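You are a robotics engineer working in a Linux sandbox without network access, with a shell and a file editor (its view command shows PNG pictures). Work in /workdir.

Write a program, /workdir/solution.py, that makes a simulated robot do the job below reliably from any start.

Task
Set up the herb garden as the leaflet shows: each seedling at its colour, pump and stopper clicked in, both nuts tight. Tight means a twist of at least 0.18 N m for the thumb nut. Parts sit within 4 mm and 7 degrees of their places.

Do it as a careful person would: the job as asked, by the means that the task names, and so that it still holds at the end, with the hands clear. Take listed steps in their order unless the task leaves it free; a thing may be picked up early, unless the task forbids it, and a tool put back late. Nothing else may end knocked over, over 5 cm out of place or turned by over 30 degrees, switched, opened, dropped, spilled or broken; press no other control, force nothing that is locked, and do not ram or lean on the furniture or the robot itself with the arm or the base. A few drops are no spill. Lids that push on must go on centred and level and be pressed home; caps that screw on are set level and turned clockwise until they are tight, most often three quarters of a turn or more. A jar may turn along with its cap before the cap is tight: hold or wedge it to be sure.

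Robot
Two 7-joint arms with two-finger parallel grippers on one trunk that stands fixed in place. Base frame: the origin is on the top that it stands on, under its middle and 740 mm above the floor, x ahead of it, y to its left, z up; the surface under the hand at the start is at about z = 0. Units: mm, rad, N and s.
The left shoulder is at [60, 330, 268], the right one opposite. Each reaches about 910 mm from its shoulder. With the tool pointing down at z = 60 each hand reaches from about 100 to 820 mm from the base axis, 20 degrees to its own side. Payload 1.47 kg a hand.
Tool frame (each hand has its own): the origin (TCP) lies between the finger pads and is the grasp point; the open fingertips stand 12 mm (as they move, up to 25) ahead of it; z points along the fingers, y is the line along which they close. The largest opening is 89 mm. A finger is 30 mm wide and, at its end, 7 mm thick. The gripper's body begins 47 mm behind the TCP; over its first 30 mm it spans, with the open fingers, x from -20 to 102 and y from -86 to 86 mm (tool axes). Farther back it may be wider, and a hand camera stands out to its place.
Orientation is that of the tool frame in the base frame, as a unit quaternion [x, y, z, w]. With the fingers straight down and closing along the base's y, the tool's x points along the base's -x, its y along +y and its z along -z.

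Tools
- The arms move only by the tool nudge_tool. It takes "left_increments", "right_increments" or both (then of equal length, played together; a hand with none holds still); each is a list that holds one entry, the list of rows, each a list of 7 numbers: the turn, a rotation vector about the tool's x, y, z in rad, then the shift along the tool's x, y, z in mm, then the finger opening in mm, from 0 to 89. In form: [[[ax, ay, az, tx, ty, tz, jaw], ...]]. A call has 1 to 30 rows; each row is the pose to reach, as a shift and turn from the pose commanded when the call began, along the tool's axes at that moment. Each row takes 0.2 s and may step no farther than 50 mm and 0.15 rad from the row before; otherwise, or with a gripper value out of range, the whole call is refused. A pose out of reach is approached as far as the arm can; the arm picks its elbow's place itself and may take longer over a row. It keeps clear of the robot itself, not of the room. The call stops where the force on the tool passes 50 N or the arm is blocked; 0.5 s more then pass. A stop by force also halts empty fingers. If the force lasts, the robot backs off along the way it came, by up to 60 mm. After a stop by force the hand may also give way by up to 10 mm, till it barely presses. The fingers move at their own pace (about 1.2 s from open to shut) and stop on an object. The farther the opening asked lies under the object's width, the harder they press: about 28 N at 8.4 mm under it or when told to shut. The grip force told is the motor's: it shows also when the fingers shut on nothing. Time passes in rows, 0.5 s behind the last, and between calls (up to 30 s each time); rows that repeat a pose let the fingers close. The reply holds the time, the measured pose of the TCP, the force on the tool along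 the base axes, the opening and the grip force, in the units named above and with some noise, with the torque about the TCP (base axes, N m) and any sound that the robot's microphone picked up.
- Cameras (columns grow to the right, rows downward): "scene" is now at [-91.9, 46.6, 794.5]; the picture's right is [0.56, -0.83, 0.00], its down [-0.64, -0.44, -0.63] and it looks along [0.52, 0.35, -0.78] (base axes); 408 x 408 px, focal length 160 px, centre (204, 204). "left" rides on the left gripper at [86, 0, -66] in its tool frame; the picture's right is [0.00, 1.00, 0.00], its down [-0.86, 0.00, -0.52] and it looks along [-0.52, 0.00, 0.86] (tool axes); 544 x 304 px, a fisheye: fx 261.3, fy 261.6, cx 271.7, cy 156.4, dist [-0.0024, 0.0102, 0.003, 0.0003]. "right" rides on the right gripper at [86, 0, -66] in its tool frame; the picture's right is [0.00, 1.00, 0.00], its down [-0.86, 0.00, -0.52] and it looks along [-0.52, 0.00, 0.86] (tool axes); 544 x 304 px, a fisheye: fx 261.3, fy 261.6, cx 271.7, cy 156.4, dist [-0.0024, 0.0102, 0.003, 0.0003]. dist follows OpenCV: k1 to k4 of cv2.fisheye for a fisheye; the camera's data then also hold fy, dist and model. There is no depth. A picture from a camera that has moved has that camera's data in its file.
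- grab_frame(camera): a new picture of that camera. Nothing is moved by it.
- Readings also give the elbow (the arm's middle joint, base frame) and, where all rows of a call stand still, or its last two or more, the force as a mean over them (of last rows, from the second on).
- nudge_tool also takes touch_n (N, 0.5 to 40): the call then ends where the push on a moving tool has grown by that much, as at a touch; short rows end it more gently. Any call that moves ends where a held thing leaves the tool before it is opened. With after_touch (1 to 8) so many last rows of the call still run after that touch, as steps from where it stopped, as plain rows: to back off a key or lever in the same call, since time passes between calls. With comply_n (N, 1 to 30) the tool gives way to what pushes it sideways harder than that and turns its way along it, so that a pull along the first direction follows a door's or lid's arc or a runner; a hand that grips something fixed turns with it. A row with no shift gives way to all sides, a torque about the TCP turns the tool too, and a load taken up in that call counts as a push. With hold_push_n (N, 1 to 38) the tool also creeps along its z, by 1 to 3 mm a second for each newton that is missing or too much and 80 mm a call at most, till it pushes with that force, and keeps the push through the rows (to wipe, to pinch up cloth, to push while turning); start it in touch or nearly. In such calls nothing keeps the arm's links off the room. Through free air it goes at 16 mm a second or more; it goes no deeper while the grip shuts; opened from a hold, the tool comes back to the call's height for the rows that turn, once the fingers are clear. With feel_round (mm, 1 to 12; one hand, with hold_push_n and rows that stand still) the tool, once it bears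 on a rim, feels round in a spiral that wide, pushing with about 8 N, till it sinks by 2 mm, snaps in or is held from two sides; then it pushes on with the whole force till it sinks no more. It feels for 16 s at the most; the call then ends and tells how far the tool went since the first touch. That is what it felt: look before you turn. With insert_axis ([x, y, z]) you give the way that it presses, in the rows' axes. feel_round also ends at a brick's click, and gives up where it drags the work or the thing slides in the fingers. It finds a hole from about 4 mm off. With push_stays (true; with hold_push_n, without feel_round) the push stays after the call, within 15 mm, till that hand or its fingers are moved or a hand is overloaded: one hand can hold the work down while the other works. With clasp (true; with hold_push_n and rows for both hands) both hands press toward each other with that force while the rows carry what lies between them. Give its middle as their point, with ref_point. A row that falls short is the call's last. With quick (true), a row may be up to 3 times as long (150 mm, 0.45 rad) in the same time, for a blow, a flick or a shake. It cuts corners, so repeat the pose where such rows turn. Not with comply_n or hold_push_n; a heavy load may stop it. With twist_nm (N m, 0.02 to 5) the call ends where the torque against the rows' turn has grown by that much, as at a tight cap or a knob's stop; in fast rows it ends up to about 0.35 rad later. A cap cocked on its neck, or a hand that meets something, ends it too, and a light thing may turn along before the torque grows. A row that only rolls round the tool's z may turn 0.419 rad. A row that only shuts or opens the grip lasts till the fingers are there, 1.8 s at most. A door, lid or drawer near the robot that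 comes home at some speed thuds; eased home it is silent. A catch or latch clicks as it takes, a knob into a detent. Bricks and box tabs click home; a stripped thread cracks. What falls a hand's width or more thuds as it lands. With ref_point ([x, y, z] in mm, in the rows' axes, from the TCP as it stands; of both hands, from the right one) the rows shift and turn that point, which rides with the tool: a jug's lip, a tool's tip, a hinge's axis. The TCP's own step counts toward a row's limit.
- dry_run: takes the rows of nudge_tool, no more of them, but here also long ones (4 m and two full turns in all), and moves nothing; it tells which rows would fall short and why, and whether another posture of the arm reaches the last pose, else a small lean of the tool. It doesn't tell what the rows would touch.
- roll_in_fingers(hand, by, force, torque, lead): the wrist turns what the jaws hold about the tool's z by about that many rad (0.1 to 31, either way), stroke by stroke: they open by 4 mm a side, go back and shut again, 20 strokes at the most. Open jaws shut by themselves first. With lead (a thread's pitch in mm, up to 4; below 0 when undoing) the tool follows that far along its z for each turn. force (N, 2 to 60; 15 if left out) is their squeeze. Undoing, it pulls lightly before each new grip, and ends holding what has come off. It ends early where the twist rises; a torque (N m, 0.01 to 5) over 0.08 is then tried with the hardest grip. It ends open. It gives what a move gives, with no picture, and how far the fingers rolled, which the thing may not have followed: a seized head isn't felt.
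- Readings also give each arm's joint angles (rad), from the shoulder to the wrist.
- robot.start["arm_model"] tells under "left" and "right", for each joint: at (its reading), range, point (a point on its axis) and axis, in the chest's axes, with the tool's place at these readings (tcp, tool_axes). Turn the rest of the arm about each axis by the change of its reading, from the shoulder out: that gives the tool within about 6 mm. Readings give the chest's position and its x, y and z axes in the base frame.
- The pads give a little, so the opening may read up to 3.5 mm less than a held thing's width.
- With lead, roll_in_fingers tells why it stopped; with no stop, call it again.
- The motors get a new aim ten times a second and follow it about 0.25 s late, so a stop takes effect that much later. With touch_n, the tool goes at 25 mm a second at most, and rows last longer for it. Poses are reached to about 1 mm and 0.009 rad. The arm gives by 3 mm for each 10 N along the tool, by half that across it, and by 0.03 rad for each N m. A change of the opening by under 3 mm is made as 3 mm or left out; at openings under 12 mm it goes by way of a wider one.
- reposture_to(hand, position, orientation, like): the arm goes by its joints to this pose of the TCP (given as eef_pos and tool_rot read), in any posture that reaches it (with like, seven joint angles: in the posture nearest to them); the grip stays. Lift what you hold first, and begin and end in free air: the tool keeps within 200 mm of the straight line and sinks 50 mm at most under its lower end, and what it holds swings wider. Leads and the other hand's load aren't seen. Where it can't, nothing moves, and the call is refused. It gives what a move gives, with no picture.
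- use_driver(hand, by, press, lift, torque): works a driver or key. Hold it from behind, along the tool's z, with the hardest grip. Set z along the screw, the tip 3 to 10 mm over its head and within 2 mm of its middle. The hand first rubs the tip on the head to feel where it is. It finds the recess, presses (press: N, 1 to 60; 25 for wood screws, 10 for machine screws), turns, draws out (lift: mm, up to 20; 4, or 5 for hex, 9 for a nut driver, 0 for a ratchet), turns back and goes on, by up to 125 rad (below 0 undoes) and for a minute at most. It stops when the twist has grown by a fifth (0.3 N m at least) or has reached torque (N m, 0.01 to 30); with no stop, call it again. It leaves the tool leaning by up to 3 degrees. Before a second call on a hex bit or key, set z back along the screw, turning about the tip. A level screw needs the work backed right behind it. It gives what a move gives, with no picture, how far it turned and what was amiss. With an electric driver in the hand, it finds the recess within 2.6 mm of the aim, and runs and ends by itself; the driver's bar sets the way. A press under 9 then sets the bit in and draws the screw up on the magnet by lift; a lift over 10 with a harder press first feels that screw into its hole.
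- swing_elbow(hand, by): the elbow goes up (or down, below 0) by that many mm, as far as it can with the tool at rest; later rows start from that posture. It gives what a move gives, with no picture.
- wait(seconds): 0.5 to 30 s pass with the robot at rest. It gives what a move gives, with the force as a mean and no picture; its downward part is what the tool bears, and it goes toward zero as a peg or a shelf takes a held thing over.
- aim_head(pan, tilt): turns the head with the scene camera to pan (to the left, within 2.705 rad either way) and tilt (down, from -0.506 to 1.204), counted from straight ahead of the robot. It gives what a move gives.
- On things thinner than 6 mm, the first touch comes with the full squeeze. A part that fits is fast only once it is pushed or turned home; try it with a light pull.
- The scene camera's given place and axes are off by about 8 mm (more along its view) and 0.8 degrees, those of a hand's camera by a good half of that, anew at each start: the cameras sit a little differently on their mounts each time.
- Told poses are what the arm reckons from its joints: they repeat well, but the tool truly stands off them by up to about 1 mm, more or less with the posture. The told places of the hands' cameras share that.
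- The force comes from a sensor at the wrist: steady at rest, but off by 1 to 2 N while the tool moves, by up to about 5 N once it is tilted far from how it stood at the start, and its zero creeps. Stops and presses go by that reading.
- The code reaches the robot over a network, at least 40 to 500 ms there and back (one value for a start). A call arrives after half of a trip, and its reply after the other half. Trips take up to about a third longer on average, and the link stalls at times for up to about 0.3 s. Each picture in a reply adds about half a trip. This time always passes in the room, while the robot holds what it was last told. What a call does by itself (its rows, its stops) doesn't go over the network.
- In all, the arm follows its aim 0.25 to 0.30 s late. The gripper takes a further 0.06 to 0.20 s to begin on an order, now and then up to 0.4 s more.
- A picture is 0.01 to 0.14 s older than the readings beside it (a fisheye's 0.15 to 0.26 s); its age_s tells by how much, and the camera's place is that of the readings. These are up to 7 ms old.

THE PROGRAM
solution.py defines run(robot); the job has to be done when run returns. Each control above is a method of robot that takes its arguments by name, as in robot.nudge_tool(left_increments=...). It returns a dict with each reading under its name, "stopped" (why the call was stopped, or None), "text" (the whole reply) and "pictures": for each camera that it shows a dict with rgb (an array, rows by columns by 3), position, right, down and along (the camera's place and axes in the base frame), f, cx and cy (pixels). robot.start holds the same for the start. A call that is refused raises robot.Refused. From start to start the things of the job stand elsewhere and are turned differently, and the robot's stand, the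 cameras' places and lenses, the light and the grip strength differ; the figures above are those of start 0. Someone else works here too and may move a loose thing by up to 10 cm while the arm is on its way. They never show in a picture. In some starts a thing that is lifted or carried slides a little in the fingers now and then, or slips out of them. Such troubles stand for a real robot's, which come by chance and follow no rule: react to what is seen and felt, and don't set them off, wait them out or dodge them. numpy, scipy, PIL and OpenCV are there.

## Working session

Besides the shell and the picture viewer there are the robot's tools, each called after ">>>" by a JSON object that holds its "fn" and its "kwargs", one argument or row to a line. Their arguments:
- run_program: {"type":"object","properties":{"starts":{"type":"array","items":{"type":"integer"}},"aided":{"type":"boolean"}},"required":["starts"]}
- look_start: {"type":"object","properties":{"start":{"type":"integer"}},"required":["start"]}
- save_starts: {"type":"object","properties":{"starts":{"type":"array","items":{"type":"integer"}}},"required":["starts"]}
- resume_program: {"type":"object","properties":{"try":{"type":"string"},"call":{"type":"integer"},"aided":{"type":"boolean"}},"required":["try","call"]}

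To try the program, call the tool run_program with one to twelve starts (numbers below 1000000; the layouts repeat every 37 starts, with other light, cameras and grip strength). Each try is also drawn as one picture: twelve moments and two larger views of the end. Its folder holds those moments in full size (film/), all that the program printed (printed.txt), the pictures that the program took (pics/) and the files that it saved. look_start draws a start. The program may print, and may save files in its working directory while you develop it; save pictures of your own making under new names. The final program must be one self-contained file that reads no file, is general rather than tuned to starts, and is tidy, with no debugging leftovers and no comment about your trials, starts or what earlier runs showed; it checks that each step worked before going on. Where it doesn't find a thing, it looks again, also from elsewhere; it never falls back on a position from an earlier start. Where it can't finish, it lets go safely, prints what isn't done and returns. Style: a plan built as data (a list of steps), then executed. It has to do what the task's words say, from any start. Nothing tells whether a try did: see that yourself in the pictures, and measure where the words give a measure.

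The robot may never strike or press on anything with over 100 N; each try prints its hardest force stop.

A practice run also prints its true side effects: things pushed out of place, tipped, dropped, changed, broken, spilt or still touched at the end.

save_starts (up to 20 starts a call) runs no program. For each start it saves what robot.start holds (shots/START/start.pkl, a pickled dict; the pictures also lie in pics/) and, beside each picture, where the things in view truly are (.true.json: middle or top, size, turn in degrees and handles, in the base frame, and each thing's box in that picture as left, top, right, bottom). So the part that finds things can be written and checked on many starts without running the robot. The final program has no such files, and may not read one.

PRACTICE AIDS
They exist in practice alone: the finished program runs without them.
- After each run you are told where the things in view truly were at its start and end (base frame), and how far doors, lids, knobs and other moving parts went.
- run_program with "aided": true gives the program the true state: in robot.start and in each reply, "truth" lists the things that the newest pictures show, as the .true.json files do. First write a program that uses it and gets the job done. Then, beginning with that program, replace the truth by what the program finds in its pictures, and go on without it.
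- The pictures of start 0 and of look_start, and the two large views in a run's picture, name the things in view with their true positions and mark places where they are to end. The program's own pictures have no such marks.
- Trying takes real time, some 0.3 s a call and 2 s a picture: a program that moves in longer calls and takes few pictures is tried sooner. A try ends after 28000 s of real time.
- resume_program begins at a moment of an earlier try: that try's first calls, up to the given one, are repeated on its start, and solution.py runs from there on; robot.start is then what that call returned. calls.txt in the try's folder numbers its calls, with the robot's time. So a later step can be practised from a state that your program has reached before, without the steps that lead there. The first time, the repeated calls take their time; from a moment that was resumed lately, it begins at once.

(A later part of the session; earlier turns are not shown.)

```bash
cd /workdir; cat src/d_finding.py
```

```text
# ---------------------------------------------------------------- finding things

BY_THE_WALL = {"leaflet": 225, "carton": 100}


def white_balance(picture, before=None):
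    """Gains that give the wooden table its nominal tone.

    The table is the warmest large area of a picture, or the area that the gains before would suit.
    """
    colours = cv2.blur(picture["rgb"].astype(np.float32), (3, 3)).reshape(-1, 3)
    colours = colours[colours[:, 1] > 25]
    warmth = np.log((colours[:, 0] + 1) / (colours[:, 2] + 1))
    mode = np.percentile(warmth, 92) if before is None else np.log(before[2] / before[0] * WOOD[0] / WOOD[2])
    for _ in range(4):
        wood = np.abs(warmth - mode) < 0.15
        if wood.sum() < 3000:
            return np.ones(3) if before is None else before
        mode = np.median(warmth[wood])
    return WOOD / np.median(colours[wood], 0)


def find_mount(picture, tool, gains):
    """A fit whose pose is the shift of a hand's camera from its told place, going by the open fingers in a picture."""
    view = View(picture, gains=gains)
    rough = sweep(OPEN_FINGERS, tool, [view], np.array([10, 10, 20, 0, 0, 0]), about=view.told)
    fit = fit_model(OPEN_FINGERS, rough, [view], np.array([4, 4, 6, 0, 0, 0]), (5, 3, 2, 2), about=view.told)
    fit.pose = inverse(view.told) @ tool @ inverse(fit.pose) @ view.told
    return fit


def level_grid(frame, xs, ys, cell):
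    xs, ys = np.meshgrid(np.arange(*xs, cell), np.arange(*ys, cell), indexing="ij")
    return carry(frame, np.stack([xs, ys, np.zeros(xs.shape)], -1))


def find_wall(views):
    """The frame of the table's far edge, where the wall stands: x points into the wall."""
    grid = level_grid(np.eye(4), (-900, 1400), (-1400, 1400), 10.0)
    wooden = np.zeros(grid.shape[:2], bool)
    for view in views:
        pixels = view.project(grid)
        colours = view.sample(pixels, cv2.blur(view.rgb, (3, 3)))
        alike = (norm(hues(colours) - hues(WOOD)) < 0.11) & (colours[..., 1] > 40)
        wooden |= ndimage.binary_opening(alike & view.holds(pixels), iterations=2)
    patches, _ = ndimage.label(ndimage.binary_dilation(wooden, iterations=12))
    points = grid[wooden & (patches == np.argmax(np.bincount(patches[wooden])))][::3]
    yaws = np.arange(-70, 70, 0.5) * DEG
    near, far = np.percentile(points[:, :2] @ [np.cos(yaws), np.sin(yaws)], [0.3, 99.7], axis=0)
    best = np.argmin(far - near)
    return spin(z=yaws[best]) @ shift(x=far[best])


class Chart:
    """What several views together say about a level grid of places."""

    def __init__(self, views, frame, xs, ys, cell):
        self.views, self.frame, self.cell = views, frame, cell
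        self.grid = level_grid(frame, xs, ys, cell)
        self.claimed = [np.zeros(view.tones.shape, bool) for view in views]
        self.layers, self.findings = {}, {}

    def claim(self, kind, pose):
        """Takes the pixels that a known thing explains out of the evidence."""
        for view, claimed in zip(self.views, self.claimed):
            covered = cv2.dilate(np.uint8(view.silhouette(kind.hull + kind.model, pose)), np.ones((7, 7))) > 0
            for tone in {piece.tone for piece in kind.model if piece.tone}:
                claimed |= covered & view.showing(tone)
        self.findings.clear()

    def layer(self, height):
        """For each view: the pixel numbers of the places at a height, the weights of their votes and how slanting the sight is."""
        if height not in self.layers:
            points, self.layers[height] = self.grid + height * UP, []
            for view in self.views:
                pixels, rays = view.project(points), points - origin(view.pose)
                where = np.int32(np.ravel_multi_index(view.indices(pixels), view.tones.shape))
                weight = np.minimum(450 / norm(rays), 2) ** 3 * view.holds(pixels, 1) * (view.tones.take(where) >= 0)
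                self.layers[height].append((where, np.float16(weight), np.float16(1 - unit(rays)[..., 2] ** 2)))
        return self.layers[height]

    def evidence(self, tone, height, band=False):
        """From 1 where the views agree on a tone at a height to -1 where they see the table. A band shows only from the side."""
        if (tone, height, band) not in self.findings:
            votes, total = 0, 0.05
            for view, claimed, (pixels, weight, slant) in zip(self.views, self.claimed, self.layer(height)):
                alike = cv2.dilate(np.uint8(view.showing(tone) & ~claimed), cv2.getStructuringElement(cv2.MORPH_ELLIPSE, (5, 5)))
                vote = np.where(alike, np.float32(1), -np.float32(view.showing("wood"))).take(pixels)
                weight = np.float32(weight) * (np.minimum(3 * slant, 1) if band else 1)
                votes, total = votes + weight * vote, total + weight * (0.25 + 0.75 * np.abs(vote))
            self.findings[tone, height, band] = votes / total
        return self.findings[tone, height, band]

    def bare_spots(self):
        """Places on a coarse grid, as rows of x, y and the radius of bare table round them."""
        votes = sum(weight * (view.showing("wood").take(pixels) - 0.6) for view, (pixels, weight, _) in zip(self.views, self.layer(0)))
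        radius = ndimage.distance_transform_edt(np.pad(ndimage.binary_closing(votes > 0.02), 1))[1:-1, 1:-1] * self.cell
        return np.dstack([self.grid[..., :2], radius])[::8, ::8].reshape(-1, 3)

    def stencil(self, corners, size, margin=0.0):
        stencil = np.zeros((size, size), np.uint8)
        outline = cv2.convexHull(np.int32((corners[:, 1::-1] / self.cell + size // 2) * 16))
        cv2.fillConvexPoly(stencil, outline, 255, shift=4)
        if margin:
            cv2.polylines(stencil, [outline], True, 255, round(2 * margin / self.cell), shift=4)
        return stencil.astype(np.float32)

    def scores(self, pieces):
        """How well the pieces would explain the views with their origin at each place."""
        def mean(evidence, stencil):
            return cv2.filter2D(evidence, -1, stencil / stencil.sum(), borderType=cv2.BORDER_CONSTANT)

        corners = np.vstack([piece.corners for piece in pieces])
        size = 2 * int((norm(corners[:, :2]).max() + 30) / self.cell) + 1
        marks = []
        for piece in pieces:
            low, high = piece.corners[:, 2].min(), piece.corners[:, 2].max()
            if piece.tone not in (None, "shade", "soil", "mirror") and high - low < 55:
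                stencil = self.stencil(piece.corners, size)
                marks.append((min(np.count_nonzero(stencil) * self.cell ** 2, 1200) ** 0.5,
                              self.evidence(piece.tone, 6 * round(max((low + high) / 2, high - 12) / 6), piece.band), stencil))
        inside = sum(weight * np.log(np.maximum(mean(evidence, stencil), 0) + 0.01) for weight, evidence, stencil in marks)
        rim = self.stencil(corners, size, 26) - self.stencil(corners, size, 12)
        return np.exp(inside / sum(mark[0] for mark in marks)) * ((1 - mean(marks[0][1], rim)) / 2) ** 3

    def peaks(self, kind, rest, yaws=None):
        """Likely poses of a kind of part that lies in the attitude rest, each with its score."""
        if yaws is None:
            yaws = headings(kind, rest, min(12 / kind.reach, 0.4))
        scores = np.array([self.scores([piece.placed(spin(z=yaw) @ rest) for piece in kind.model]) for yaw in yaws])
        best, turns = scores.max(0), heading(self.frame) + yaws[scores.argmax(0)]
        tops = (best == ndimage.maximum_filter(best, int(max(kind.reach, 30) / self.cell))) & (best > 0.04)
        return [(score, standing(point, yaw) @ rest) for score, point, yaw in zip(best[tops], self.grid[tops], turns[tops])]


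def headings(kind, pose, step):
    """Turns about the vertical that give all the different looks of a part in a pose."""
    sides = kind.sides if lean(pose) < 0.5 else 1
    return np.arange(0, 2 * np.pi / sides, step) if sides else np.zeros(1)


def measure(thing, views, slack, others=(), calibrate=None, turned=False):
    """Fits a resting thing to the views, starting up to slack mm off and, if turned, at any heading."""
    kind, middle = thing.kind, thing.middle
    rise, tilt = (slack, 0.25) if thing.askew else kind.play if thing.base is None and lean(thing.pose) < 0.5 else (0, 0)
    yaws = headings(kind, thing.pose, np.pi / 6 if kind.reach < 40 else np.pi)
    twist = min(slack / kind.reach, 0.3) if kind.sides or len(yaws) > 1 else 0
    freedom, about = np.array([slack, slack, rise, tilt, tilt, twist]), standing(middle)
    pixels = max(views[0].focal[0] * slack / min(norm(middle - origin(view.pose)) for view in views), 3)
    fits = []
    for yaw in yaws if turned else [0]:
        start = standing(middle, yaw) @ shift(*-middle) @ thing.pose
        starts = [(start, [*np.geomspace(pixels, 2, 2 + int(2 * np.log(pixels))), 2])]
        if calibrate is None and len(views) < 4:
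            starts.append((sweep(kind.model, start, views, freedom * (1, 1, *[thing.askew] * 3, 1), others, about), (3, 2, 2)))
        fits += [fit_model(kind.model, pose, views, freedom, spans, others, standing(carry(pose, (0, 0, kind.height / 2))), calibrate)
                 for pose, spans in starts]
    for fit in fits:
        bare = np.concatenate([view.bareness(kind.model, fit.pose) for view in views])
        fit.quality *= np.clip((0.85 - bare.sum() / max(len(bare), 1)) / 0.3, 0, 1)
    return max(fits, key=lambda fit: fit.quality)


def search(chart, things, barred, trust):
    """Gives poses to the things that have none, as far as the chart shows them, and returns their scores.

    Nothing is looked for in the barred solids; trust weighs the places that are left.
    """
    taken, scores = list(barred), {}

    def claim(thing):
        chart.claim(thing.kind, thing.pose)
        taken.extend(piece.placed(shift(z=-thing.pose[2, 3]) @ thing.pose) for piece in thing.kind.hull)

    def possible(guess):
        if guess.name in BY_THE_WALL:
            return abs(carry(inverse(chart.frame), origin(guess.pose))[0] + BY_THE_WALL[guess.name]) < 70
        return all(solid.distance(guess.middle * (1, 1, 0) + UP) > 8 for solid in taken)

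    @functools.cache
    def fitted(guess):
        return measure(guess, chart.views, 25 if guess.name in BY_THE_WALL else 12 if guess.kind.reach > 40 else 6)

    for thing in things:
        if thing.pose is not None:
            claim(thing)
    for name, kind in KINDS.items():
        missing = [thing for thing in things if thing.name == name and thing.pose is None]
        if not missing:
            continue
        yaws = np.arange(-12, 13, 2) * DEG if name in BY_THE_WALL else None
        guesses = {Thing(name, pose): score for rest in [shift(z=kind.support), *map(kind.fallen, kind.tilts)]
                   for score, pose in chart.peaks(kind, rest, yaws) if score > 0.06 or name in BY_THE_WALL}
        hopes = {guess: score * trust(guess.middle) for guess, score in guesses.items()}
        for thing in missing:
            rivals = list(itertools.islice(filter(possible, sorted(hopes, key=hopes.get, reverse=True)), 4))
            if rivals:
                best = max((guess for guess in rivals if hopes[guess] > 0.4 * hopes[rivals[0]]),
                           key=lambda guess: hopes[guess] * (fitted(guess).quality + 0.1))
                thing.pose, scores[thing] = fitted(best).pose, guesses[best]
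                claim(thing)
    return scores
```

```bash
cd /workdir; cat src/e_arms.py src/f_rig.py
```

```text
# ---------------------------------------------------------------- arms and free room

def clearance(balls, solids, enough=40.0):
    """For each set of balls (sets x balls x 4): its least distance from the solids."""
    least = np.full(len(balls), enough)
    reach = balls[..., 3:] + enough
    lows, highs = balls[..., :3] - reach, balls[..., :3] + reach
    low, high = lows.min((0, 1)), highs.max((0, 1))
    for solid in solids:
        bottom, top = solid.corners.min(0), solid.corners.max(0)
        if np.all(bottom < high) and np.all(top > low):
            sets, members = np.nonzero(np.all((lows < top) & (highs > bottom), -1))
            near = balls[sets, members]
            np.minimum.at(least, sets, solid.distance(near[:, :3]) - near[:, 3])
    return least


def balls_at(poses, balls):
    points = balls[:, :3] @ poses[:, :3, :3].transpose(0, 2, 1) + poses[:, None, :3, 3]
    return np.concatenate([points, np.broadcast_to(balls[:, 3:], points.shape[:2] + (1,))], -1)


def ball_solids(balls):
    return [cone(radius, (z - radius, z + radius), at=(x, y)) for x, y, z, radius in balls]


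class Arm:
    """The kinematics of one arm, from the robot's own description of it."""

    def __init__(self, start, side):
        model = start["arm_model"][side]
        chest = pose_of(start["chest position"], Rotation.from_matrix(np.transpose(start["chest axes"])).as_matrix())
        self.axes, self.points = unit(np.array(model["axis"]) @ chest[:3, :3].T), carry(chest, model["point"])
        self.low, self.high = np.transpose(model["range"])
        upright = self.frames(-np.array([model["at"]]))[0]
        self.axes = np.einsum("jab,jb->ja", upright[:, :3, :3], self.axes)
        self.points = np.einsum("jab,jb->ja", upright[:, :3, :3], self.points) + upright[:, :3, 3]
        self.tool = upright[6] @ chest @ pose_of(model["tcp"], Rotation.from_matrix(np.transpose(model["tool_axes"])).as_matrix())
        self.base, self.sense = self.points[0] * (1, 1, 0), np.sign(self.axes[0, 2])

    def frames(self, joints):
        """How each link has moved, for a list of postures."""
        frames, moved = [], np.eye(4)
        for axis, point, angles in zip(self.axes, self.points, joints.T):
            link = np.tile(np.eye(4), (len(joints), 1, 1))
            link[:, :3, :3] = Rotation.from_rotvec(angles[:, None] * axis).as_matrix()
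            link[:, :3, 3] = point - link[:, :3, :3] @ point
            moved = moved @ link
            frames.append(moved)
        return np.stack(frames, 1)

    def poses(self, joints):
        return self.frames(joints)[:, 6] @ self.tool

    def pivots(self, frames):
        return np.einsum("njab,jb->nja", frames[..., :3, :3], self.points) + frames[..., :3, 3]

    def balls(self, joints):
        """The shape of the upper arm and forearm in each posture."""
        pivots = self.pivots(self.frames(joints))
        shares = np.array([0.0, 0.25, 0.5, 0.75, 1.0])[:, None]
        centres = [pivots[:, None, a] * (1 - shares) + pivots[:, None, b] * shares for a, b in ((1, 3), (3, 5))]
        radii = np.broadcast_to(np.array([85.0, 85, 70, 70, 75, 75, 65, 58, 58, 65])[:, None], (len(joints), 10, 1))
        return np.concatenate([np.concatenate(centres, 1), radii], -1)

    def links(self, joints):
        """The same shape in one posture, as solids."""
        return ball_solids(self.balls(joints[None])[0])

    def bearing(self, points):
        return np.arctan2(points[..., 1] - self.base[1], points[..., 0] - self.base[0])

    def postures(self, poses, near=None, margin=0.12):
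        """Joint angles for tool poses and whether they are within reach.

        The upper arm is left untwisted, or twisted as in the posture near.
        """
        poses, free = np.asarray(poses), [0, 1, 3, 4, 5, 6]
        joints = np.tile([0, 0, 0, 2.0, 0, 1.2, 0] if near is None else near, (len(poses), 1))
        if near is None:
            bearing = self.bearing(poses[:, :3, 3] - 240 * poses[:, :3, 2])
            joints[:, 0] = self.sense * bearing
            joints[:, 6] = self.sense * (bearing - np.arctan2(poses[:, 1, 1], poses[:, 0, 1]) - np.pi / 2)
        missed = np.arange(len(poses))
        for _ in range(25):
            frames = self.frames(joints[missed])
            now, wanted = frames[:, 6] @ self.tool, poses[missed]
            turn = Rotation.from_matrix(wanted[:, :3, :3] @ now[:, :3, :3].transpose(0, 2, 1)).as_rotvec()
            miss = np.hstack([(wanted - now)[:, :3, 3] / 300, turn])
            axes = np.einsum("njab,jb->nja", frames[..., :3, :3], self.axes)
            slopes = np.concatenate([np.cross(axes, now[:, None, :3, 3] - self.pivots(frames)) / 300, axes], 2)[:, free]
            step = np.linalg.solve(slopes @ slopes.transpose(0, 2, 1) + 1e-4 * np.eye(6), slopes @ miss[..., None])[..., 0]
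            joints[np.ix_(missed, free)] += step / np.maximum(1, 2 * np.abs(step).max(1))[:, None]
            missed = missed[norm(miss) > 1e-3]
            if not len(missed):
                break
        if near is None:
            joints[:, 6] = wrap(joints[:, 6])
        reached = np.all((joints > self.low + margin) & (joints < self.high - margin), 1)
        reached[missed] = False
        return joints, reached

    def column(self, swivel=None):
        """The arm's foot and shoulder as solids; with its first joint's angle, the shoulder's bulge too."""
        solids = [cone(70, (0, 22), at=self.base[:2]), cone(58, (0, 170), at=self.base[:2]),
                  cone(74, (170, 345), at=self.base[:2])]
        if swivel is None:
            return solids
        return solids + [cone(82, (230, 440), at=carry(standing(self.base, self.sense * swivel), (-15, self.sense * 65, 0))[:2])]


HEAD_POLE = [cone(52, (0, 62)), block((-34, 40), around(56), (0, 900), pose=spin(y=-0.26))]
TABLE_TOP = block(around(6000), around(6000), (-100, -3))
# ---------------------------------------------------------------- the robot

CALL_LIMIT = 1500
ROW_STEP, ROW_TURN, SWING = 48.0, 0.14, 1.0
CLUTTER, PRESS_LIMIT = 70.0, 45.0
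CRUISE_HEIGHTS = (0, 110, 160, 210, 260, 310, 360, 410, 460, 510, 560)


class Trouble(Exception):
    """Something did not go as planned; the step may be tried again."""


class NoWay(Trouble):
    """A hand cannot get to where it was sent."""


class GiveUp(Exception):
    """Going on would be of no use."""


class Link:
    """The robot's controls and its latest readings."""

    def __init__(self, robot):
        self.robot, self.readings, self.calls, self.clicked = robot, dict(robot.start), 0, False

    def call(self, control, **arguments):
        self.calls += 1
        if self.calls > CALL_LIMIT:
            raise GiveUp("too many attempts were needed")
        try:
            reply = getattr(self.robot, control)(**arguments)
        except self.robot.Refused as refusal:
            raise NoWay(f"{control} was refused: {refusal}") from refusal
        self.readings.update(reply)
        self.clicked |= any(sound in reply.get("heard", "") for sound in ("snap", "click"))
        return reply


class Hand:
    """One arm with its gripper and camera."""

    def __init__(self, link, side):
        self.link, self.side, self.arm = link, side, Arm(link.readings, side)
        self.opening, self.mount = 89.0, np.zeros(6)
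        self.gains = white_balance(link.readings["pictures"][side])
        self.load, self.load_pose, self.setbacks = None, None, []

    def reading(self, name):
        return np.array(self.link.readings[f"{self.side}_{name}"], float)

    @property
    def pose(self):
        return pose_of(self.reading("eef_pos"), Rotation.from_quat(self.reading("tool_rot")).as_matrix())

    @property
    def joints(self):
        return self.reading("joint angles")

    @property
    def width(self):
        return float(self.reading("gripper_width"))

    @property
    def force(self):
        return self.reading("contact_force")

    def view(self, picture):
        self.gains = white_balance(picture, self.gains)
        if self.width > 88 and not self.mount.any():
            fit = find_mount(picture, self.pose, self.gains)
            self.mount[:3] = origin(fit.pose) * (fit.quality > 0.5)
        view = View(picture, self.pose, self.width, self.mount, self.gains)
        if self.load:
            view.screens.append((self.load.kind.model, self.pose @ self.load_pose))
        return view

    def look(self):
        return self.view(self.link.call("grab_frame", camera=self.side)["pictures"][self.side])

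    def nudge(self, poses, **options):
        start = self.pose
        rows = [[*turn_between(start, pose), *carry(inverse(start), origin(pose)), self.opening] for pose in poses]
        return self.link.call("nudge_tool", **{f"{self.side}_increments": [np.round(rows, 5).tolist()]}, **options)

    def follow(self, path, step=ROW_STEP, **options):
        """Moves along a list of poses and comes to rest. Tells whether a touch stopped it first."""
        done = 0
        while done < len(path):
            poses = [self.pose]
            while done < len(path) and len(poses) < 20:
                poses += line_of(poses[-1], path[done], step, ROW_TURN)
                done += 1
            reply = self.nudge(poses[1:] + [poses[-1]] * 2 * (done == len(path)), **options)
            if reply["stopped"]:
                if "as much as was asked" in reply["stopped"]:
                    return True
                raise Trouble(reply["stopped"])
            if f"{self.side} hand out of reach" in reply["text"] and norm(origin(self.pose) - origin(poses[-1])) > 3:
                raise NoWay(f"the {self.side} hand fell short of {origin(poses[-1]).round()}")
        return False

    def move(self, pose, step=ROW_STEP, **options):
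        return self.follow(line_of(self.pose, pose, step, ROW_TURN), step, **options)

    def descend(self, pose):
        """Goes down to a pose, ready to stop at anything in the way."""
        if self.move(pose, step=5, touch_n=6) and self.pose[2, 3] > pose[2, 3] + 2:
            self.setbacks.append(pose)
            raise Trouble(f"the {self.side} hand met something at {origin(self.pose).round()}")

    def settle(self, pose):
        """Makes good what the arm fell short of a pose."""
        for _ in range(2):
            if norm(origin(self.pose) - origin(pose)) > 0.4 or norm(turn_between(self.pose, pose)) > 0.004:
                self.move(pose, step=5, touch_n=6)

    def lower(self, pose, start):
        """Lowers the load, slowly from a height above a tool pose on, till it bears. Returns how far above the pose that is."""
        if self.pose[2, 3] < pose[2, 3] + start - 2 or not self.move(raised(pose, start), step=5, touch_n=5):
            self.settle(raised(pose, min(start, self.pose[2, 3] - pose[2, 3])))
            self.move(raised(pose, -6), step=1.5, touch_n=4)
        note("lowered", self, pose)
        return self.pose[2, 3] - pose[2, 3]

    def feel(self, force, radius):
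        """Feels round for the opening under the load. Tells whether the load sank or is held from two sides."""
        down = (self.pose[:3, :3].T @ -UP).tolist()
        reply = self.nudge([self.pose] * 2, hold_push_n=force, feel_round=radius, insert_axis=down)
        note("felt", self, self.pose, extra(reply))
        return bool(reply["stopped"])

    def press(self, floor):
        """Presses down harder and harder, till a click or the height floor, and takes the strain off again."""
        aim = origin(self.pose)
        for _ in range(16):
            if self.link.clicked or self.force[2] > PRESS_LIMIT or self.pose[2, 3] < floor:
                break
            step = np.r_[0.15 * self.force[:2], -np.clip((PRESS_LIMIT + 2 - self.force[2]) / 2, 1, 3.5)]
            stopped = self.nudge([shift(*step) @ self.pose] * 3)["stopped"]
            aim = origin(self.pose) if stopped else aim + step
            note("press", self, raised(self.pose, floor + 7 - self.pose[2, 3]), self.link.clicked)
        self.move(shift(*origin(self.pose) - aim) @ self.pose, step=4)
        note("eased", self)

    def screw(self, torque):
        """Turns what stands between the fingers clockwise till it resists with a torque. Returns how far, or None."""
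        rolled = 0.0
        for _ in range(5):
            reply = self.link.call("roll_in_fingers", hand=self.side, by=15, force=20, torque=torque, lead=1.0)
            note("rolled", self, self.pose, extra(reply))
            rolled += reply.get("fingers rolled", 0.0)
            if "rose to the torque" in (reply["stopped"] or ""):
                return rolled
        return None

    def rise(self, height):
        """Goes straight up, slowly at first, as far as the arm reaches."""
        start = self.pose
        with contextlib.suppress(NoWay):
            self.follow([raised(start, part) for part in (2, 5, 9, 15, 25, 40, 60) if part < height] + [raised(start, height)], 25)

    @contextlib.contextmanager
    def dipping(self):
        """Whatever happens meanwhile, the hand comes back up to its present height."""
        height = self.pose[2, 3]
        try:
            yield
        finally:
            if self.pose[2, 3] < height - 2:
                self.rise(height - self.pose[2, 3])

    def grip(self, opening):
        self.opening = float(np.clip(opening, 0, 89))
        self.nudge([self.pose])

    def holds(self, kind):
        return self.reading("grip_force") > 5 and max(kind.width - 4, self.opening + 0.8, 3) < self.width < kind.width + 3

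    def solids(self, joints):
        """The room that this arm takes in a posture."""
        gripper = balls_at(self.arm.poses(joints[None]), rod((20, 0, -60), (0, 0, -200), 95, 3))[0]
        return self.arm.column(joints[0]) + self.arm.links(joints) + ball_solids(gripper)

    def load_balls(self):
        return balls_at(self.load_pose[None], part_balls(self.load.kind))[0] if self.load else None

    @staticmethod
    def shape(opening, load):
        return gripper_balls(round(opening)) if load is None else np.vstack([gripper_balls(round(opening)), load])

    def room(self, joints, things, body, opening, load=None):
        """For each posture, the distances that the arm keeps from the things and from the robot's body."""
        balls = balls_at(self.arm.poses(joints), self.shape(opening, load))
        links = self.arm.balls(joints)[:, 3:]
        return (np.minimum(clearance(balls, things), clearance(links, things) + 12),
                np.minimum(clearance(balls, body + self.arm.column()), clearance(links, body) + 12))

    def ladder(self, pose, near, things, body, opening, load):
        """Poses straight above a pose and their postures, as far up as the hand can go."""
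        poses = np.array([raised(pose, height) for height in np.arange(0, max(580 - pose[2, 3], 1), 23.0)])
        joints, reached = self.arm.postures(poses, near, margin=0.03)
        room = np.minimum(*self.room(joints, things, body, opening, load))
        fine = reached & (room > min(room[0], 3) - 1)
        count = 1 + np.argmin(np.append(fine[1:], False))
        return poses[:count], joints[:count]

    def route(self, goal, things, body, start=None):
        """The shortest clear way to a pose: poses straight up, postures across and poses straight down."""
        arm, opening = self.arm, self.width
        start = self.joints if start is None else start
        load = self.load_balls()
        rise, rise_joints = self.ladder(self.pose, start, things, body, opening, load)
        fall, fall_joints = self.ladder(goal, arm.postures([goal])[0][0], things, body, opening, load)
        ways = {}
        for height in CRUISE_HEIGHTS:
            up, down = (min(np.searchsorted(poses[:, 2, 3], height), len(poses) - 1) for poses in (rise, fall))
            first, last = rise_joints[up], fall_joints[down]
            for radius in (0, 400, 300, 220, 160):
                stations = [first, last]
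                if radius:
                    middle, reached = arm.postures([tool_down(arm.base + (radius, 0, height), np.pi)])
                    if not reached[0]:
                        continue
                    stations[1:1] = [np.r_[end[0] + end[2], middle[0, 1:6], end[6]] for end in (first, last)]
                joints = np.vstack([between(a, b, 0.06) for a, b in zip([first] + stations, stations)])
                run = np.cumsum(norm(np.diff(arm.poses(joints)[:, :3, 3], axis=0, prepend=[origin(rise[up])])))
                ways[run[-1] + 23 * (up + down) + (80 if radius else 0)] = up, down, stations, joints, run
        best, widest = None, -12.0
        for _, (up, down, stations, joints, run) in sorted(ways.items()):
            from_things, from_body = self.room(joints, things, body, opening, load)
            room = np.minimum(from_things, from_body + 4)
            wanted = np.minimum(22, np.minimum(max(room[0], 0) + run / 4, max(room[-1], 0) + (run[-1] - run) / 4))
            lowest = balls_at(arm.poses(joints), self.shape(opening, load))[..., 2].min()
            spare = min(np.min(room - wanted), (lowest - CLUTTER) / 10)
            if spare > widest:
                best, widest = (rise[up], stations, fall[down]), spare
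            if spare >= -0.5:
                break
        if best is None:
            raise NoWay(f"the {self.side} hand has no clear way to {origin(goal).round()}")
        return best

    def back_out(self, things, body):
        """Moves level to where there is more room, as from under the other arm's shoulder."""
        load = self.load_balls()
        top = self.ladder(self.pose, self.joints, things, body, self.width, load)[0][-1]
        ways = np.array([[shift(*carry(spin(z=k * np.pi / 6), (run, 0, 0))) @ top for run in range(0, 91, 15)] for k in range(12)])
        joints, reached = self.arm.postures(ways.reshape(-1, 4, 4), self.joints, margin=0.03)
        room = np.where(reached, np.minimum(*self.room(joints, things, body, self.width, load)), -99).reshape(12, -1)
        best = np.argmax(np.where(room.min(1) > min(room[0, 0], 5) - 1, room.sum(1), -np.inf))
        if room[best, -1] > room[0, 0] + 5:
            self.follow([top, ways[best, -1]], 25)

    def go(self, goal, things, body):
        try:
            top, stations, above = self.route(goal, things, body)
        except NoWay:
            self.back_out(things, body)
            top, stations, above = self.route(goal, things, body)
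        if top[2, 3] > self.pose[2, 3] + 1:
            self.move(top)
        for first, last in zip(stations, stations[1:]):
            weights = np.array([1, 1, 1, 1, 1, 1, 0.3])
            for posture in np.linspace(first, last, int(np.ceil(np.abs((last - first) * weights).max() / SWING)) + 1)[1:]:
                self.reposture(above if np.allclose(posture, stations[-1]) else self.arm.poses(posture[None])[0], posture)
        self.move(goal)

    def reposture(self, pose, posture):
        reply = self.link.call("reposture_to", hand=self.side, position=origin(pose).tolist(),
                               orientation=Rotation.from_matrix(pose[:3, :3]).as_quat().tolist(), like=posture.tolist())
        if reply["stopped"]:
            raise Trouble(reply["stopped"])


def between(first, last, step):
    return np.linspace(first, last, int(np.abs(last - first).max() / step) + 2)[1:]
```

```bash
cd /workdir; cat src/g_bench.py src/h_grasps.py
```

```text
# ---------------------------------------------------------------- the two hands at the table

PARKING = ((90, 400, 500), (115, 400, 500), (65, 400, 500), (90, 250, 560), (40, 250, 560), (0, 230, 560), (-35, 230, 560))
TALLEST = 270
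MOUNT_PLAY = np.array([4, 4, 7, 0.008, 0.008, 0.008])


class Bench:
    """Moves the hands about the table and keeps track of what stands on it."""

    def __init__(self, robot):
        self.link = Link(robot)
        self.hands = [Hand(self.link, side) for side in ("left", "right")]
        self.things = [Thing(name) for name, kind in KINDS.items() for _ in range(kind.count)]
        pictures = robot.start["pictures"]
        scene = View(pictures["scene"], gains=white_balance(pictures["scene"]))
        self.wall = find_wall([scene] + [hand.view(pictures[hand.side]) for hand in self.hands])
        self.middle = carry(inverse(self.wall), scene.onto(scene.centre, 0.0))[1]
        self.area = (-840, -40), (self.middle - 720, self.middle + 800)
        self.unexplored = [block(around(6000), around(6000), (0, TALLEST))]
        self.doubts, self.spots = [], np.zeros((0, 3))
        self.parking = {hand: self.parking_place(hand) for hand in self.hands}

    def named(self, name):
        return [thing for thing in self.things if thing.name == name]

    def other(self, hand):
        return self.hands[hand is self.hands[0]]

    def resting(self, *without):
        carried = [hand.load for hand in self.hands]
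        return [thing for thing in self.things if thing.pose is not None and thing not in (*without, *carried)]

    def solids(self, *without):
        return [TABLE_TOP, block((-25, 500), around(6000), (0, 2000), pose=self.wall), *self.unexplored,
                *(piece.placed(thing.pose) for thing in self.resting(*without) for piece in thing.kind.hull)]

    def scenery(self, point, *without):
        """The things that may stand before or behind a point in a close picture."""
        return [(thing.kind.model, thing.pose) for thing in self.resting(*without)
                if norm(thing.middle[:2] - point[:2]) < thing.kind.reach + 200]

    def relocate(self, thing, pose):
        """Notes that a thing has moved, and with it all that is fitted together with it."""
        motion = pose @ np.linalg.inv(thing.pose)
        for member in self.things:
            if member.root is thing.root:
                member.pose = motion @ member.pose

    def free_spots(self, thing, towards):
        """Upright poses for a thing on the bare table, well apart and the handiest first."""
        kind = thing.kind
        spots = self.spots[self.spots[:, 2] > min(kind.reach + 30, 110)] * (1, 1, 0)
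        detour = norm(spots - thing.middle) + 0.5 * norm(spots - towards) + 2 * np.maximum(norm(spots) - 500, 0)
        yaws = headings(kind, np.eye(4), np.pi / 4)
        balls, solids, chosen = part_balls(kind), self.solids(thing)[1:], []
        for spot in spots[np.argsort(detour)]:
            if len(chosen) < 30 and all(norm(spot - other) > 60 for other in chosen):
                poses = np.array([standing(spot, yaw) for yaw in yaws])
                clear = poses[clearance(balls_at(poses, balls), solids + HEAD_POLE) > 30]
                chosen += [spot] * bool(len(clear))
                yield from clear

    def body(self, hand, parked=True):
        """The rest of the robot, as it stands or as it will once the other hand is parked."""
        other = self.other(hand)
        return HEAD_POLE + other.solids(other.arm.postures([self.parking[other]])[0][0] if parked else other.joints)

    def parking_place(self, hand):
        """A pose beside the table's middle that the hand can swing to without nearing the wall."""
        arm, outward = hand.arm, np.sign(hand.arm.base[1])
        for bearing, radius, height in PARKING:
            bearing *= outward * DEG
            sweep = np.linspace(arm.bearing(origin(hand.pose)), bearing, 12)
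            way = arm.base + np.c_[np.cos(sweep), np.sin(sweep), 0 * sweep] * np.r_[[200] * 11, radius][:, None]
            if carry(inverse(self.wall), way)[:, 0].max() < -170:
                break
        return tool_down(way[-1] + height * UP, bearing + np.pi)

    def park(self, hand):
        if norm(origin(hand.pose) - origin(self.parking[hand])) > 10:
            hand.go(self.parking[hand], self.solids(), self.body(hand, parked=False))

    def travel(self, hand, goal):
        """Brings a hand to a pose by a clear way, with the other hand parked."""
        self.park(self.other(hand))
        hand.go(goal, self.solids(), self.body(hand))

    def sight(self, camera, points, solids=()):
        """How well a hand's camera in a pose would show each of the points, from 0 to 1."""
        local = carry(inverse(camera), points)
        distance = norm(local)
        across, down = (unit(local[:, :2]) * np.arccos(local[:, 2:] / distance[:, None])).T
        seen = (np.abs(across) < 0.9) & (np.abs(down) < 0.52) & ((down < 0.1) | (np.abs(across) < 0.25))
        if solids:
            seen[seen] = first_hits(solids, origin(camera), points[seen] - origin(camera))[0] > 1
        return seen * np.minimum(520 / distance, 1) ** 2

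    def blinds(self, hand, joints):
        """What may stand between a hand's camera and the table."""
        upright = [piece.placed(thing.pose) for thing in self.resting() if thing.name in BY_THE_WALL for piece in thing.kind.hull]
        return upright + HEAD_POLE + self.other(hand).arm.column() + hand.arm.column() + hand.arm.links(joints)

    def vantages(self, hands, points, weights, aims, distance, used):
        """Hands and clear poses by how much they show of the weighted points, unlike the views used so far."""
        turns = np.array([tool_down((0, 0, 0), yaw * DEG, pitch * DEG) for pitch in (-31, -15, 0) for yaw in range(0, 360, 20)])
        offsets = -distance * (turns @ CAMERA)[:, :3, 2] - (turns @ CAMERA)[:, :3, 3]
        poses = np.array([shift(*(aim + offset)) @ turn for aim in aims for offset, turn in zip(offsets, turns)])
        choices = []
        for hand in hands:
            near = poses[(norm(poses[:, :2, 3] - hand.arm.base[:2]) < 760) & (poses[:, 0, 3] > -150)]
            if not len(near):
                continue
            joints, reached = hand.arm.postures(near, margin=0.25)
            idle = bool(used) and used[-1].mount is not hand.mount
            for pose, posture in zip(near[reached], joints[reached]):
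                novelty = min([2, *(norm(turn_between(view.tool, pose)) + norm(origin(view.tool) - origin(pose)) / 300 for view in used)])
                appeal = novelty / (1 + 0.15 * idle + 0.05 * np.abs(posture - hand.joints).max() + 0.1 * abs(posture[4]))
                choices.append((appeal * self.sight(pose @ CAMERA, points) @ weights, appeal, hand, pose, posture))
        solids, bodies, checked = self.solids(), {hand: self.body(hand) for hand in hands}, []
        for hope, appeal, hand, pose, posture in sorted(choices, key=lambda choice: -choice[0])[:300]:
            while checked and checked[-1][0] >= hope:
                yield checked.pop()[1:]
            if hope > 0 and min(hand.room(posture[None], solids, bodies[hand], 89))[0] > 30:
                gain = appeal * self.sight(pose @ CAMERA, points, self.blinds(hand, posture)) @ weights
                checked = sorted([*checked, (gain, hand, pose)], key=lambda choice: choice[0])
        yield from (choice[1:] for choice in reversed(checked))

    def snapshot(self, hands, points, weights, aims, distance, views):
        """Adds a picture from the best vantage that a hand can get to, and returns that hand."""
        for hand, pose in itertools.islice(self.vantages(hands, points, weights, aims, distance, views), 8):
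            with contextlib.suppress(NoWay):
                self.travel(hand, pose)
                views.append(hand.look())
                return hand
        return None

    def views_of(self, hand, thing, distances):
        """Pictures of a thing from different sides, as many as the hand can get."""
        points, views = carry(thing.pose, thing.kind.corners), []
        aims = [carry(thing.pose, (share * thing.kind.reach, 0, thing.kind.height)) for share in (0, -0.5, 0.5)]
        for distance in distances:
            self.snapshot([hand], points, np.ones(len(points)), aims, distance, views)
        return views

    def survey(self, focus=None):
        """Looks over the table, first round a focus if there is one, till the things without a pose are found."""
        lost = [thing for thing in self.things if thing.pose is None]
        points, aims = (level_grid(self.wall, *self.area, cell).reshape(-1, 3) for cell in (50, 190))
        barred = HEAD_POLE + [solid for hand in self.hands for solid in hand.arm.column()]
        unseen, views, before = np.ones(len(points)), [], []
        if focus is not None:
            aims = np.vstack([aims, focus * (1, 1, 0)])

        def trust(point):
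            aside = abs(carry(inverse(self.wall), point)[1] - self.middle - 100) if focus is None else 2 * norm(point - focus)
            return 0.4 ** sum(norm((point - doubt)[:2]) < 25 for doubt in self.doubts) / (1 + (aside / 700) ** 4)

        for radius, looks in zip((110, 200, 400, 1000, 2000), (6 if focus is None else 2, 3, 3, 4, 4)):
            wanted = 1 if focus is None else np.exp(-0.5 * (norm(points - focus) / radius) ** 2)
            for _ in range(looks):
                if hand := self.snapshot(self.hands, points, unseen * wanted, aims, 520 if focus is None else 420, views):
                    unseen *= 1 - 0.7 * self.sight(views[-1].pose, points, self.blinds(hand, hand.joints))
            for thing in lost:
                thing.pose = None
            chart = Chart(views, self.wall, *self.area, 4.0)
            scores = search(chart, self.things, barred, trust)
            doubtful = [thing for thing, score in scores.items() if score < 0.6
                        and not any(name == thing.name and norm(thing.middle - place) < 25 for name, place in before)]
            if len(scores) == len(lost) and not doubtful:
                break
            before = [(thing.name, thing.middle) for thing in scores]
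            points = np.vstack([points, *(carry(thing.pose, (0, 0, thing.kind.height)) for thing in doubtful)])
            unseen = np.append(unseen, [25 * (0.7 - scores[thing]) for thing in doubtful])
        if focus is None:
            self.unexplored, self.spots = [], chart.bare_spots()
        for thing in lost:
            if thing.pose is None:
                raise GiveUp(f"the {thing.name} was not found")
        return views

    def explore(self):
        """Finds everything, and the spots of bare table that are clear of the wooden rests under the parts."""
        views = self.survey()
        for hand in self.hands:
            views += self.calibrate(hand, views)
        for thing in self.things:
            if thing.name not in BY_THE_WALL:
                thing.pose = measure(thing, views, 8, self.scenery(thing.middle, thing), turned=True).pose
            if thing.kind.support:
                footprint = thing.kind.hull[0].placed(standing(origin(thing.pose) * (1, 1, 0) - UP, heading(thing.pose)))
                self.spots[:, 2] = np.minimum(self.spots[:, 2], footprint.distance(self.spots * (1, 1, 0)) - 25)

    def seek(self, thing):
        """Finds a thing again that is not where it was taken to be."""
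        focus = thing.middle * (1, 1, 0)
        if thing.base or thing.askew or thing.kind.reach > 40:
            hand = min(self.hands, key=lambda hand: norm(focus - hand.arm.base))
            if views := self.views_of(hand, thing, (320, 280) if thing.kind.reach > 40 else (220, 220)):
                fit = measure(thing, views, 25, self.scenery(focus, thing))
                if fit.quality > 0.4:
                    return self.relocate(thing, fit.pose)
        if thing.base or any(rider.base is thing for rider in self.things):
            raise Trouble(f"the {thing.name} cannot be made out")
        former, thing.pose, thing.askew = thing.pose, None, False
        try:
            self.survey(focus)
        finally:
            thing.pose = former if thing.pose is None else thing.pose

    def calibrate(self, hand, far_views):
        """Finds how a hand's camera sits on its mount from several views of one thing, and returns those."""
        for thing in [*self.named("tank"), *self.named("deck"), *self.named("lamp"), *self.named("basket")]:
            if norm(thing.middle - hand.arm.base) < 640:
                views = self.views_of(hand, thing, (300, 220, 220, 300))
                if len(views) >= 3:
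                    own = views + [view for view in far_views if view.mount is hand.mount]
                    others = self.scenery(thing.middle, thing)
                    thing.pose = measure(thing, own, 10, others, turned=True).pose
                    fit = measure(thing, own, 8, others, MOUNT_PLAY)
                    if fit.quality > 0.4:
                        thing.pose = fit.pose
                        return views
                    hand.mount[:] = 0
        return []
# ---------------------------------------------------------------- choosing grasps

PITCHES = np.arange(-60, 61, 10) * DEG
PAD_BACK, FINGER_HALF = 11.0, 15.0
APPROACH_GAP, RELEASE_GAP = 16.0, 9.0


@functools.cache
def grips(kind):
    """The tool's poses in a part's frame in which it can hold the part, and how awkward each is."""
    poses, costs = [], []
    for (rank, hold), slide, roll, pitch, yaw in itertools.product(enumerate(kind.holds), kind.slides, kind.rolls, PITCHES,
                                                                   (0, np.pi) if kind.sides == 1 else (0,)):
        pads = (slide, kind.across, hold + PAD_BACK * np.cos(pitch) + FINGER_HALF * abs(np.sin(pitch)))
        poses.append(tool_down(pads, yaw, pitch) @ spin(x=roll) @ shift(z=PAD_BACK - finger_tips(kind.width)))
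        costs.append(0.3 * rank + abs(slide) / 25 + 10 * abs(roll) + (pitch / 0.5) ** 2 + abs(pitch))
    poses, costs = np.array(poses), np.array(costs)
    fits = clearance(balls_at(poses, gripper_balls(round(kind.width + APPROACH_GAP))), kind.hull) > 1
    return poses[fits], costs[fits]


def squared(kind, held):
    """A part's pose in the tool frame once the closing fingers have turned and centred it."""
    pads = shift(z=finger_tips(kind.width) - PAD_BACK)
    held = pads @ spin(*np.cross(held[:3, 1], (0, np.sign(held[1, 1]), 0))) @ inverse(pads) @ held
    return shift(y=-carry(held, (0, kind.across, 0))[1]) @ held


def strain(bench, hand, poses, opening, rise, without):
    """How awkward tool poses are for a hand that comes down from rise above them; infinite if impossible."""
    arm, flat = hand.arm, poses.reshape(-1, 4, 4)
    costs = 4 * np.abs(flat[:, 2, 1])
    left = np.flatnonzero((norm(flat[:, :2, 3] - arm.base[:2]) < 880) & (flat[:, 2, 2] < -0.4) & (costs < 2))
    for setback in hand.setbacks:
        costs += 3 * np.exp(-np.sum(((flat - setback)[:, :3] / (0.9, 0.9, 0.9, 70)) ** 2, (1, 2)))
    solids, body = bench.solids(*without), bench.body(hand)
    for height in (0, rise):
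        if len(left):
            joints, reached = arm.postures(shift(z=height) @ flat[left])
            left, joints = left[reached], joints[reached]
        if len(left):
            from_things, from_body = hand.room(joints, solids, body, opening)
            slack = np.minimum(joints - arm.low, arm.high - joints).min(1)
            costs[left] += (2 * np.maximum(1 - from_things / 10, 0) ** 2 + 3 * np.maximum(1 - from_body / 35, 0) ** 2
                            + 2 * np.maximum(1 - slack / 0.45, 0) ** 2 + 0.3 * np.abs(joints[:, 4])
                            + 3 * np.maximum(0.7 - np.abs(joints[:, [3, 5]]), 0).sum(1))
            left = left[(from_things > 0.5) & (from_body > 3)]
    if len(left):
        aloft = flat[left]
        aloft[:, 2, 3] = 260
        costs[left] += 4 * (clearance(balls_at(aloft, gripper_balls(round(opening))), body) < 5)
    result = np.full(len(flat), np.inf)
    result[left] = costs[left]
    return result.reshape(poses.shape[:-2])


def headroom(kind):
    """How far above its grip a hand has a part clear of its fingers and in sight."""
    return kind.height - min(kind.holds) + 32


@dataclass
class Goal:
    """Where a part is to be let go of, coming down from rise above; with upright, by a tool that is not pitched."""
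    pose: np.ndarray
    rise: float
    upright: bool = False


@dataclass
class Grasp:
    """A hand, a thing, the turn that stands for the thing's pose and the tool's pose in that turned frame."""
    cost: float
    hand: Hand
    thing: Thing
    turn: np.ndarray
    grip: np.ndarray

    @property
    def tool(self):
        return self.thing.pose @ self.turn @ self.grip


def leaving(bench, hand, thing, pose, held):
    """The cost of picking a thing up from a pose, for each of its turns and each of the grips held."""
    kind = thing.kind
    return strain(bench, hand, pose @ kind.turns[:, None] @ held, kind.width + APPROACH_GAP, headroom(kind), [thing])


def arriving(bench, hand, thing, goal, held):
    """The same for setting it down at a goal."""
    kind = thing.kind
    costs = strain(bench, hand, goal.pose @ kind.turns[:, None] @ held, kind.width + RELEASE_GAP, goal.rise, [thing])
    return costs + np.where(goal.upright & (held[:, 2, 2] > -0.99), np.inf, 0)


def best_grasp(bench, things, goal, hands, stay=0.0):
    """The least awkward way to take one of the things to a goal, if any. stay weighs a turn of the tool."""
    kind, found = things[0].kind, []
    for hand in hands:
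        held, costs = grips(kind)
        costs = costs + arriving(bench, hand, things[0], goal, held).min(0)
        held, costs = held[np.isfinite(costs)], costs[np.isfinite(costs)]
        for thing in things if len(held) else ():
            likeness = np.einsum("tgab,ab->tg", (thing.pose @ kind.turns[:, None] @ held)[..., :3, :3], hand.pose[:3, :3])
            total = costs + leaving(bench, hand, thing, thing.pose, held) + stay * np.sqrt(np.abs(3 - likeness))
            turn, grip = np.unravel_index(np.argmin(total), total.shape)
            found.append(Grasp(total[turn, grip], hand, thing, kind.turns[turn], held[grip]))
    return min((grasp for grasp in found if np.isfinite(grasp.cost)), key=lambda grasp: grasp.cost, default=None)


def staging(bench, things, goal):
    """For taking one of the things to a goal by way of the table: the cost, the thing and where to stand it."""
    kind = things[0].kind
    held, costs = grips(kind)
    last = {hand: costs + arriving(bench, hand, things[0], goal, held).min(0) for hand in bench.hands}
    found = []
    for thing in things:
        first = {hand: costs + leaving(bench, hand, thing, thing.pose, held).min(0) for hand in bench.hands}
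        for spot in bench.free_spots(thing, origin(goal.pose)):
            cost = 0
            for ends in (first, last):
                usable = {hand: np.isfinite(ends[hand]) for hand in ends}
                cost += min(np.min(ends[hand][usable[hand]] + leaving(bench, hand, thing, spot, held[usable[hand]]), initial=np.inf)
                            for hand in ends)
            if np.isfinite(cost):
                found.append((cost + norm(origin(spot) - thing.middle) / 300, thing, Goal(spot, headroom(kind))))
            if len(found) >= 6 * (1 + things.index(thing)):
                break
    return min(found, key=lambda choice: choice[0], default=(np.inf, None, None))
```

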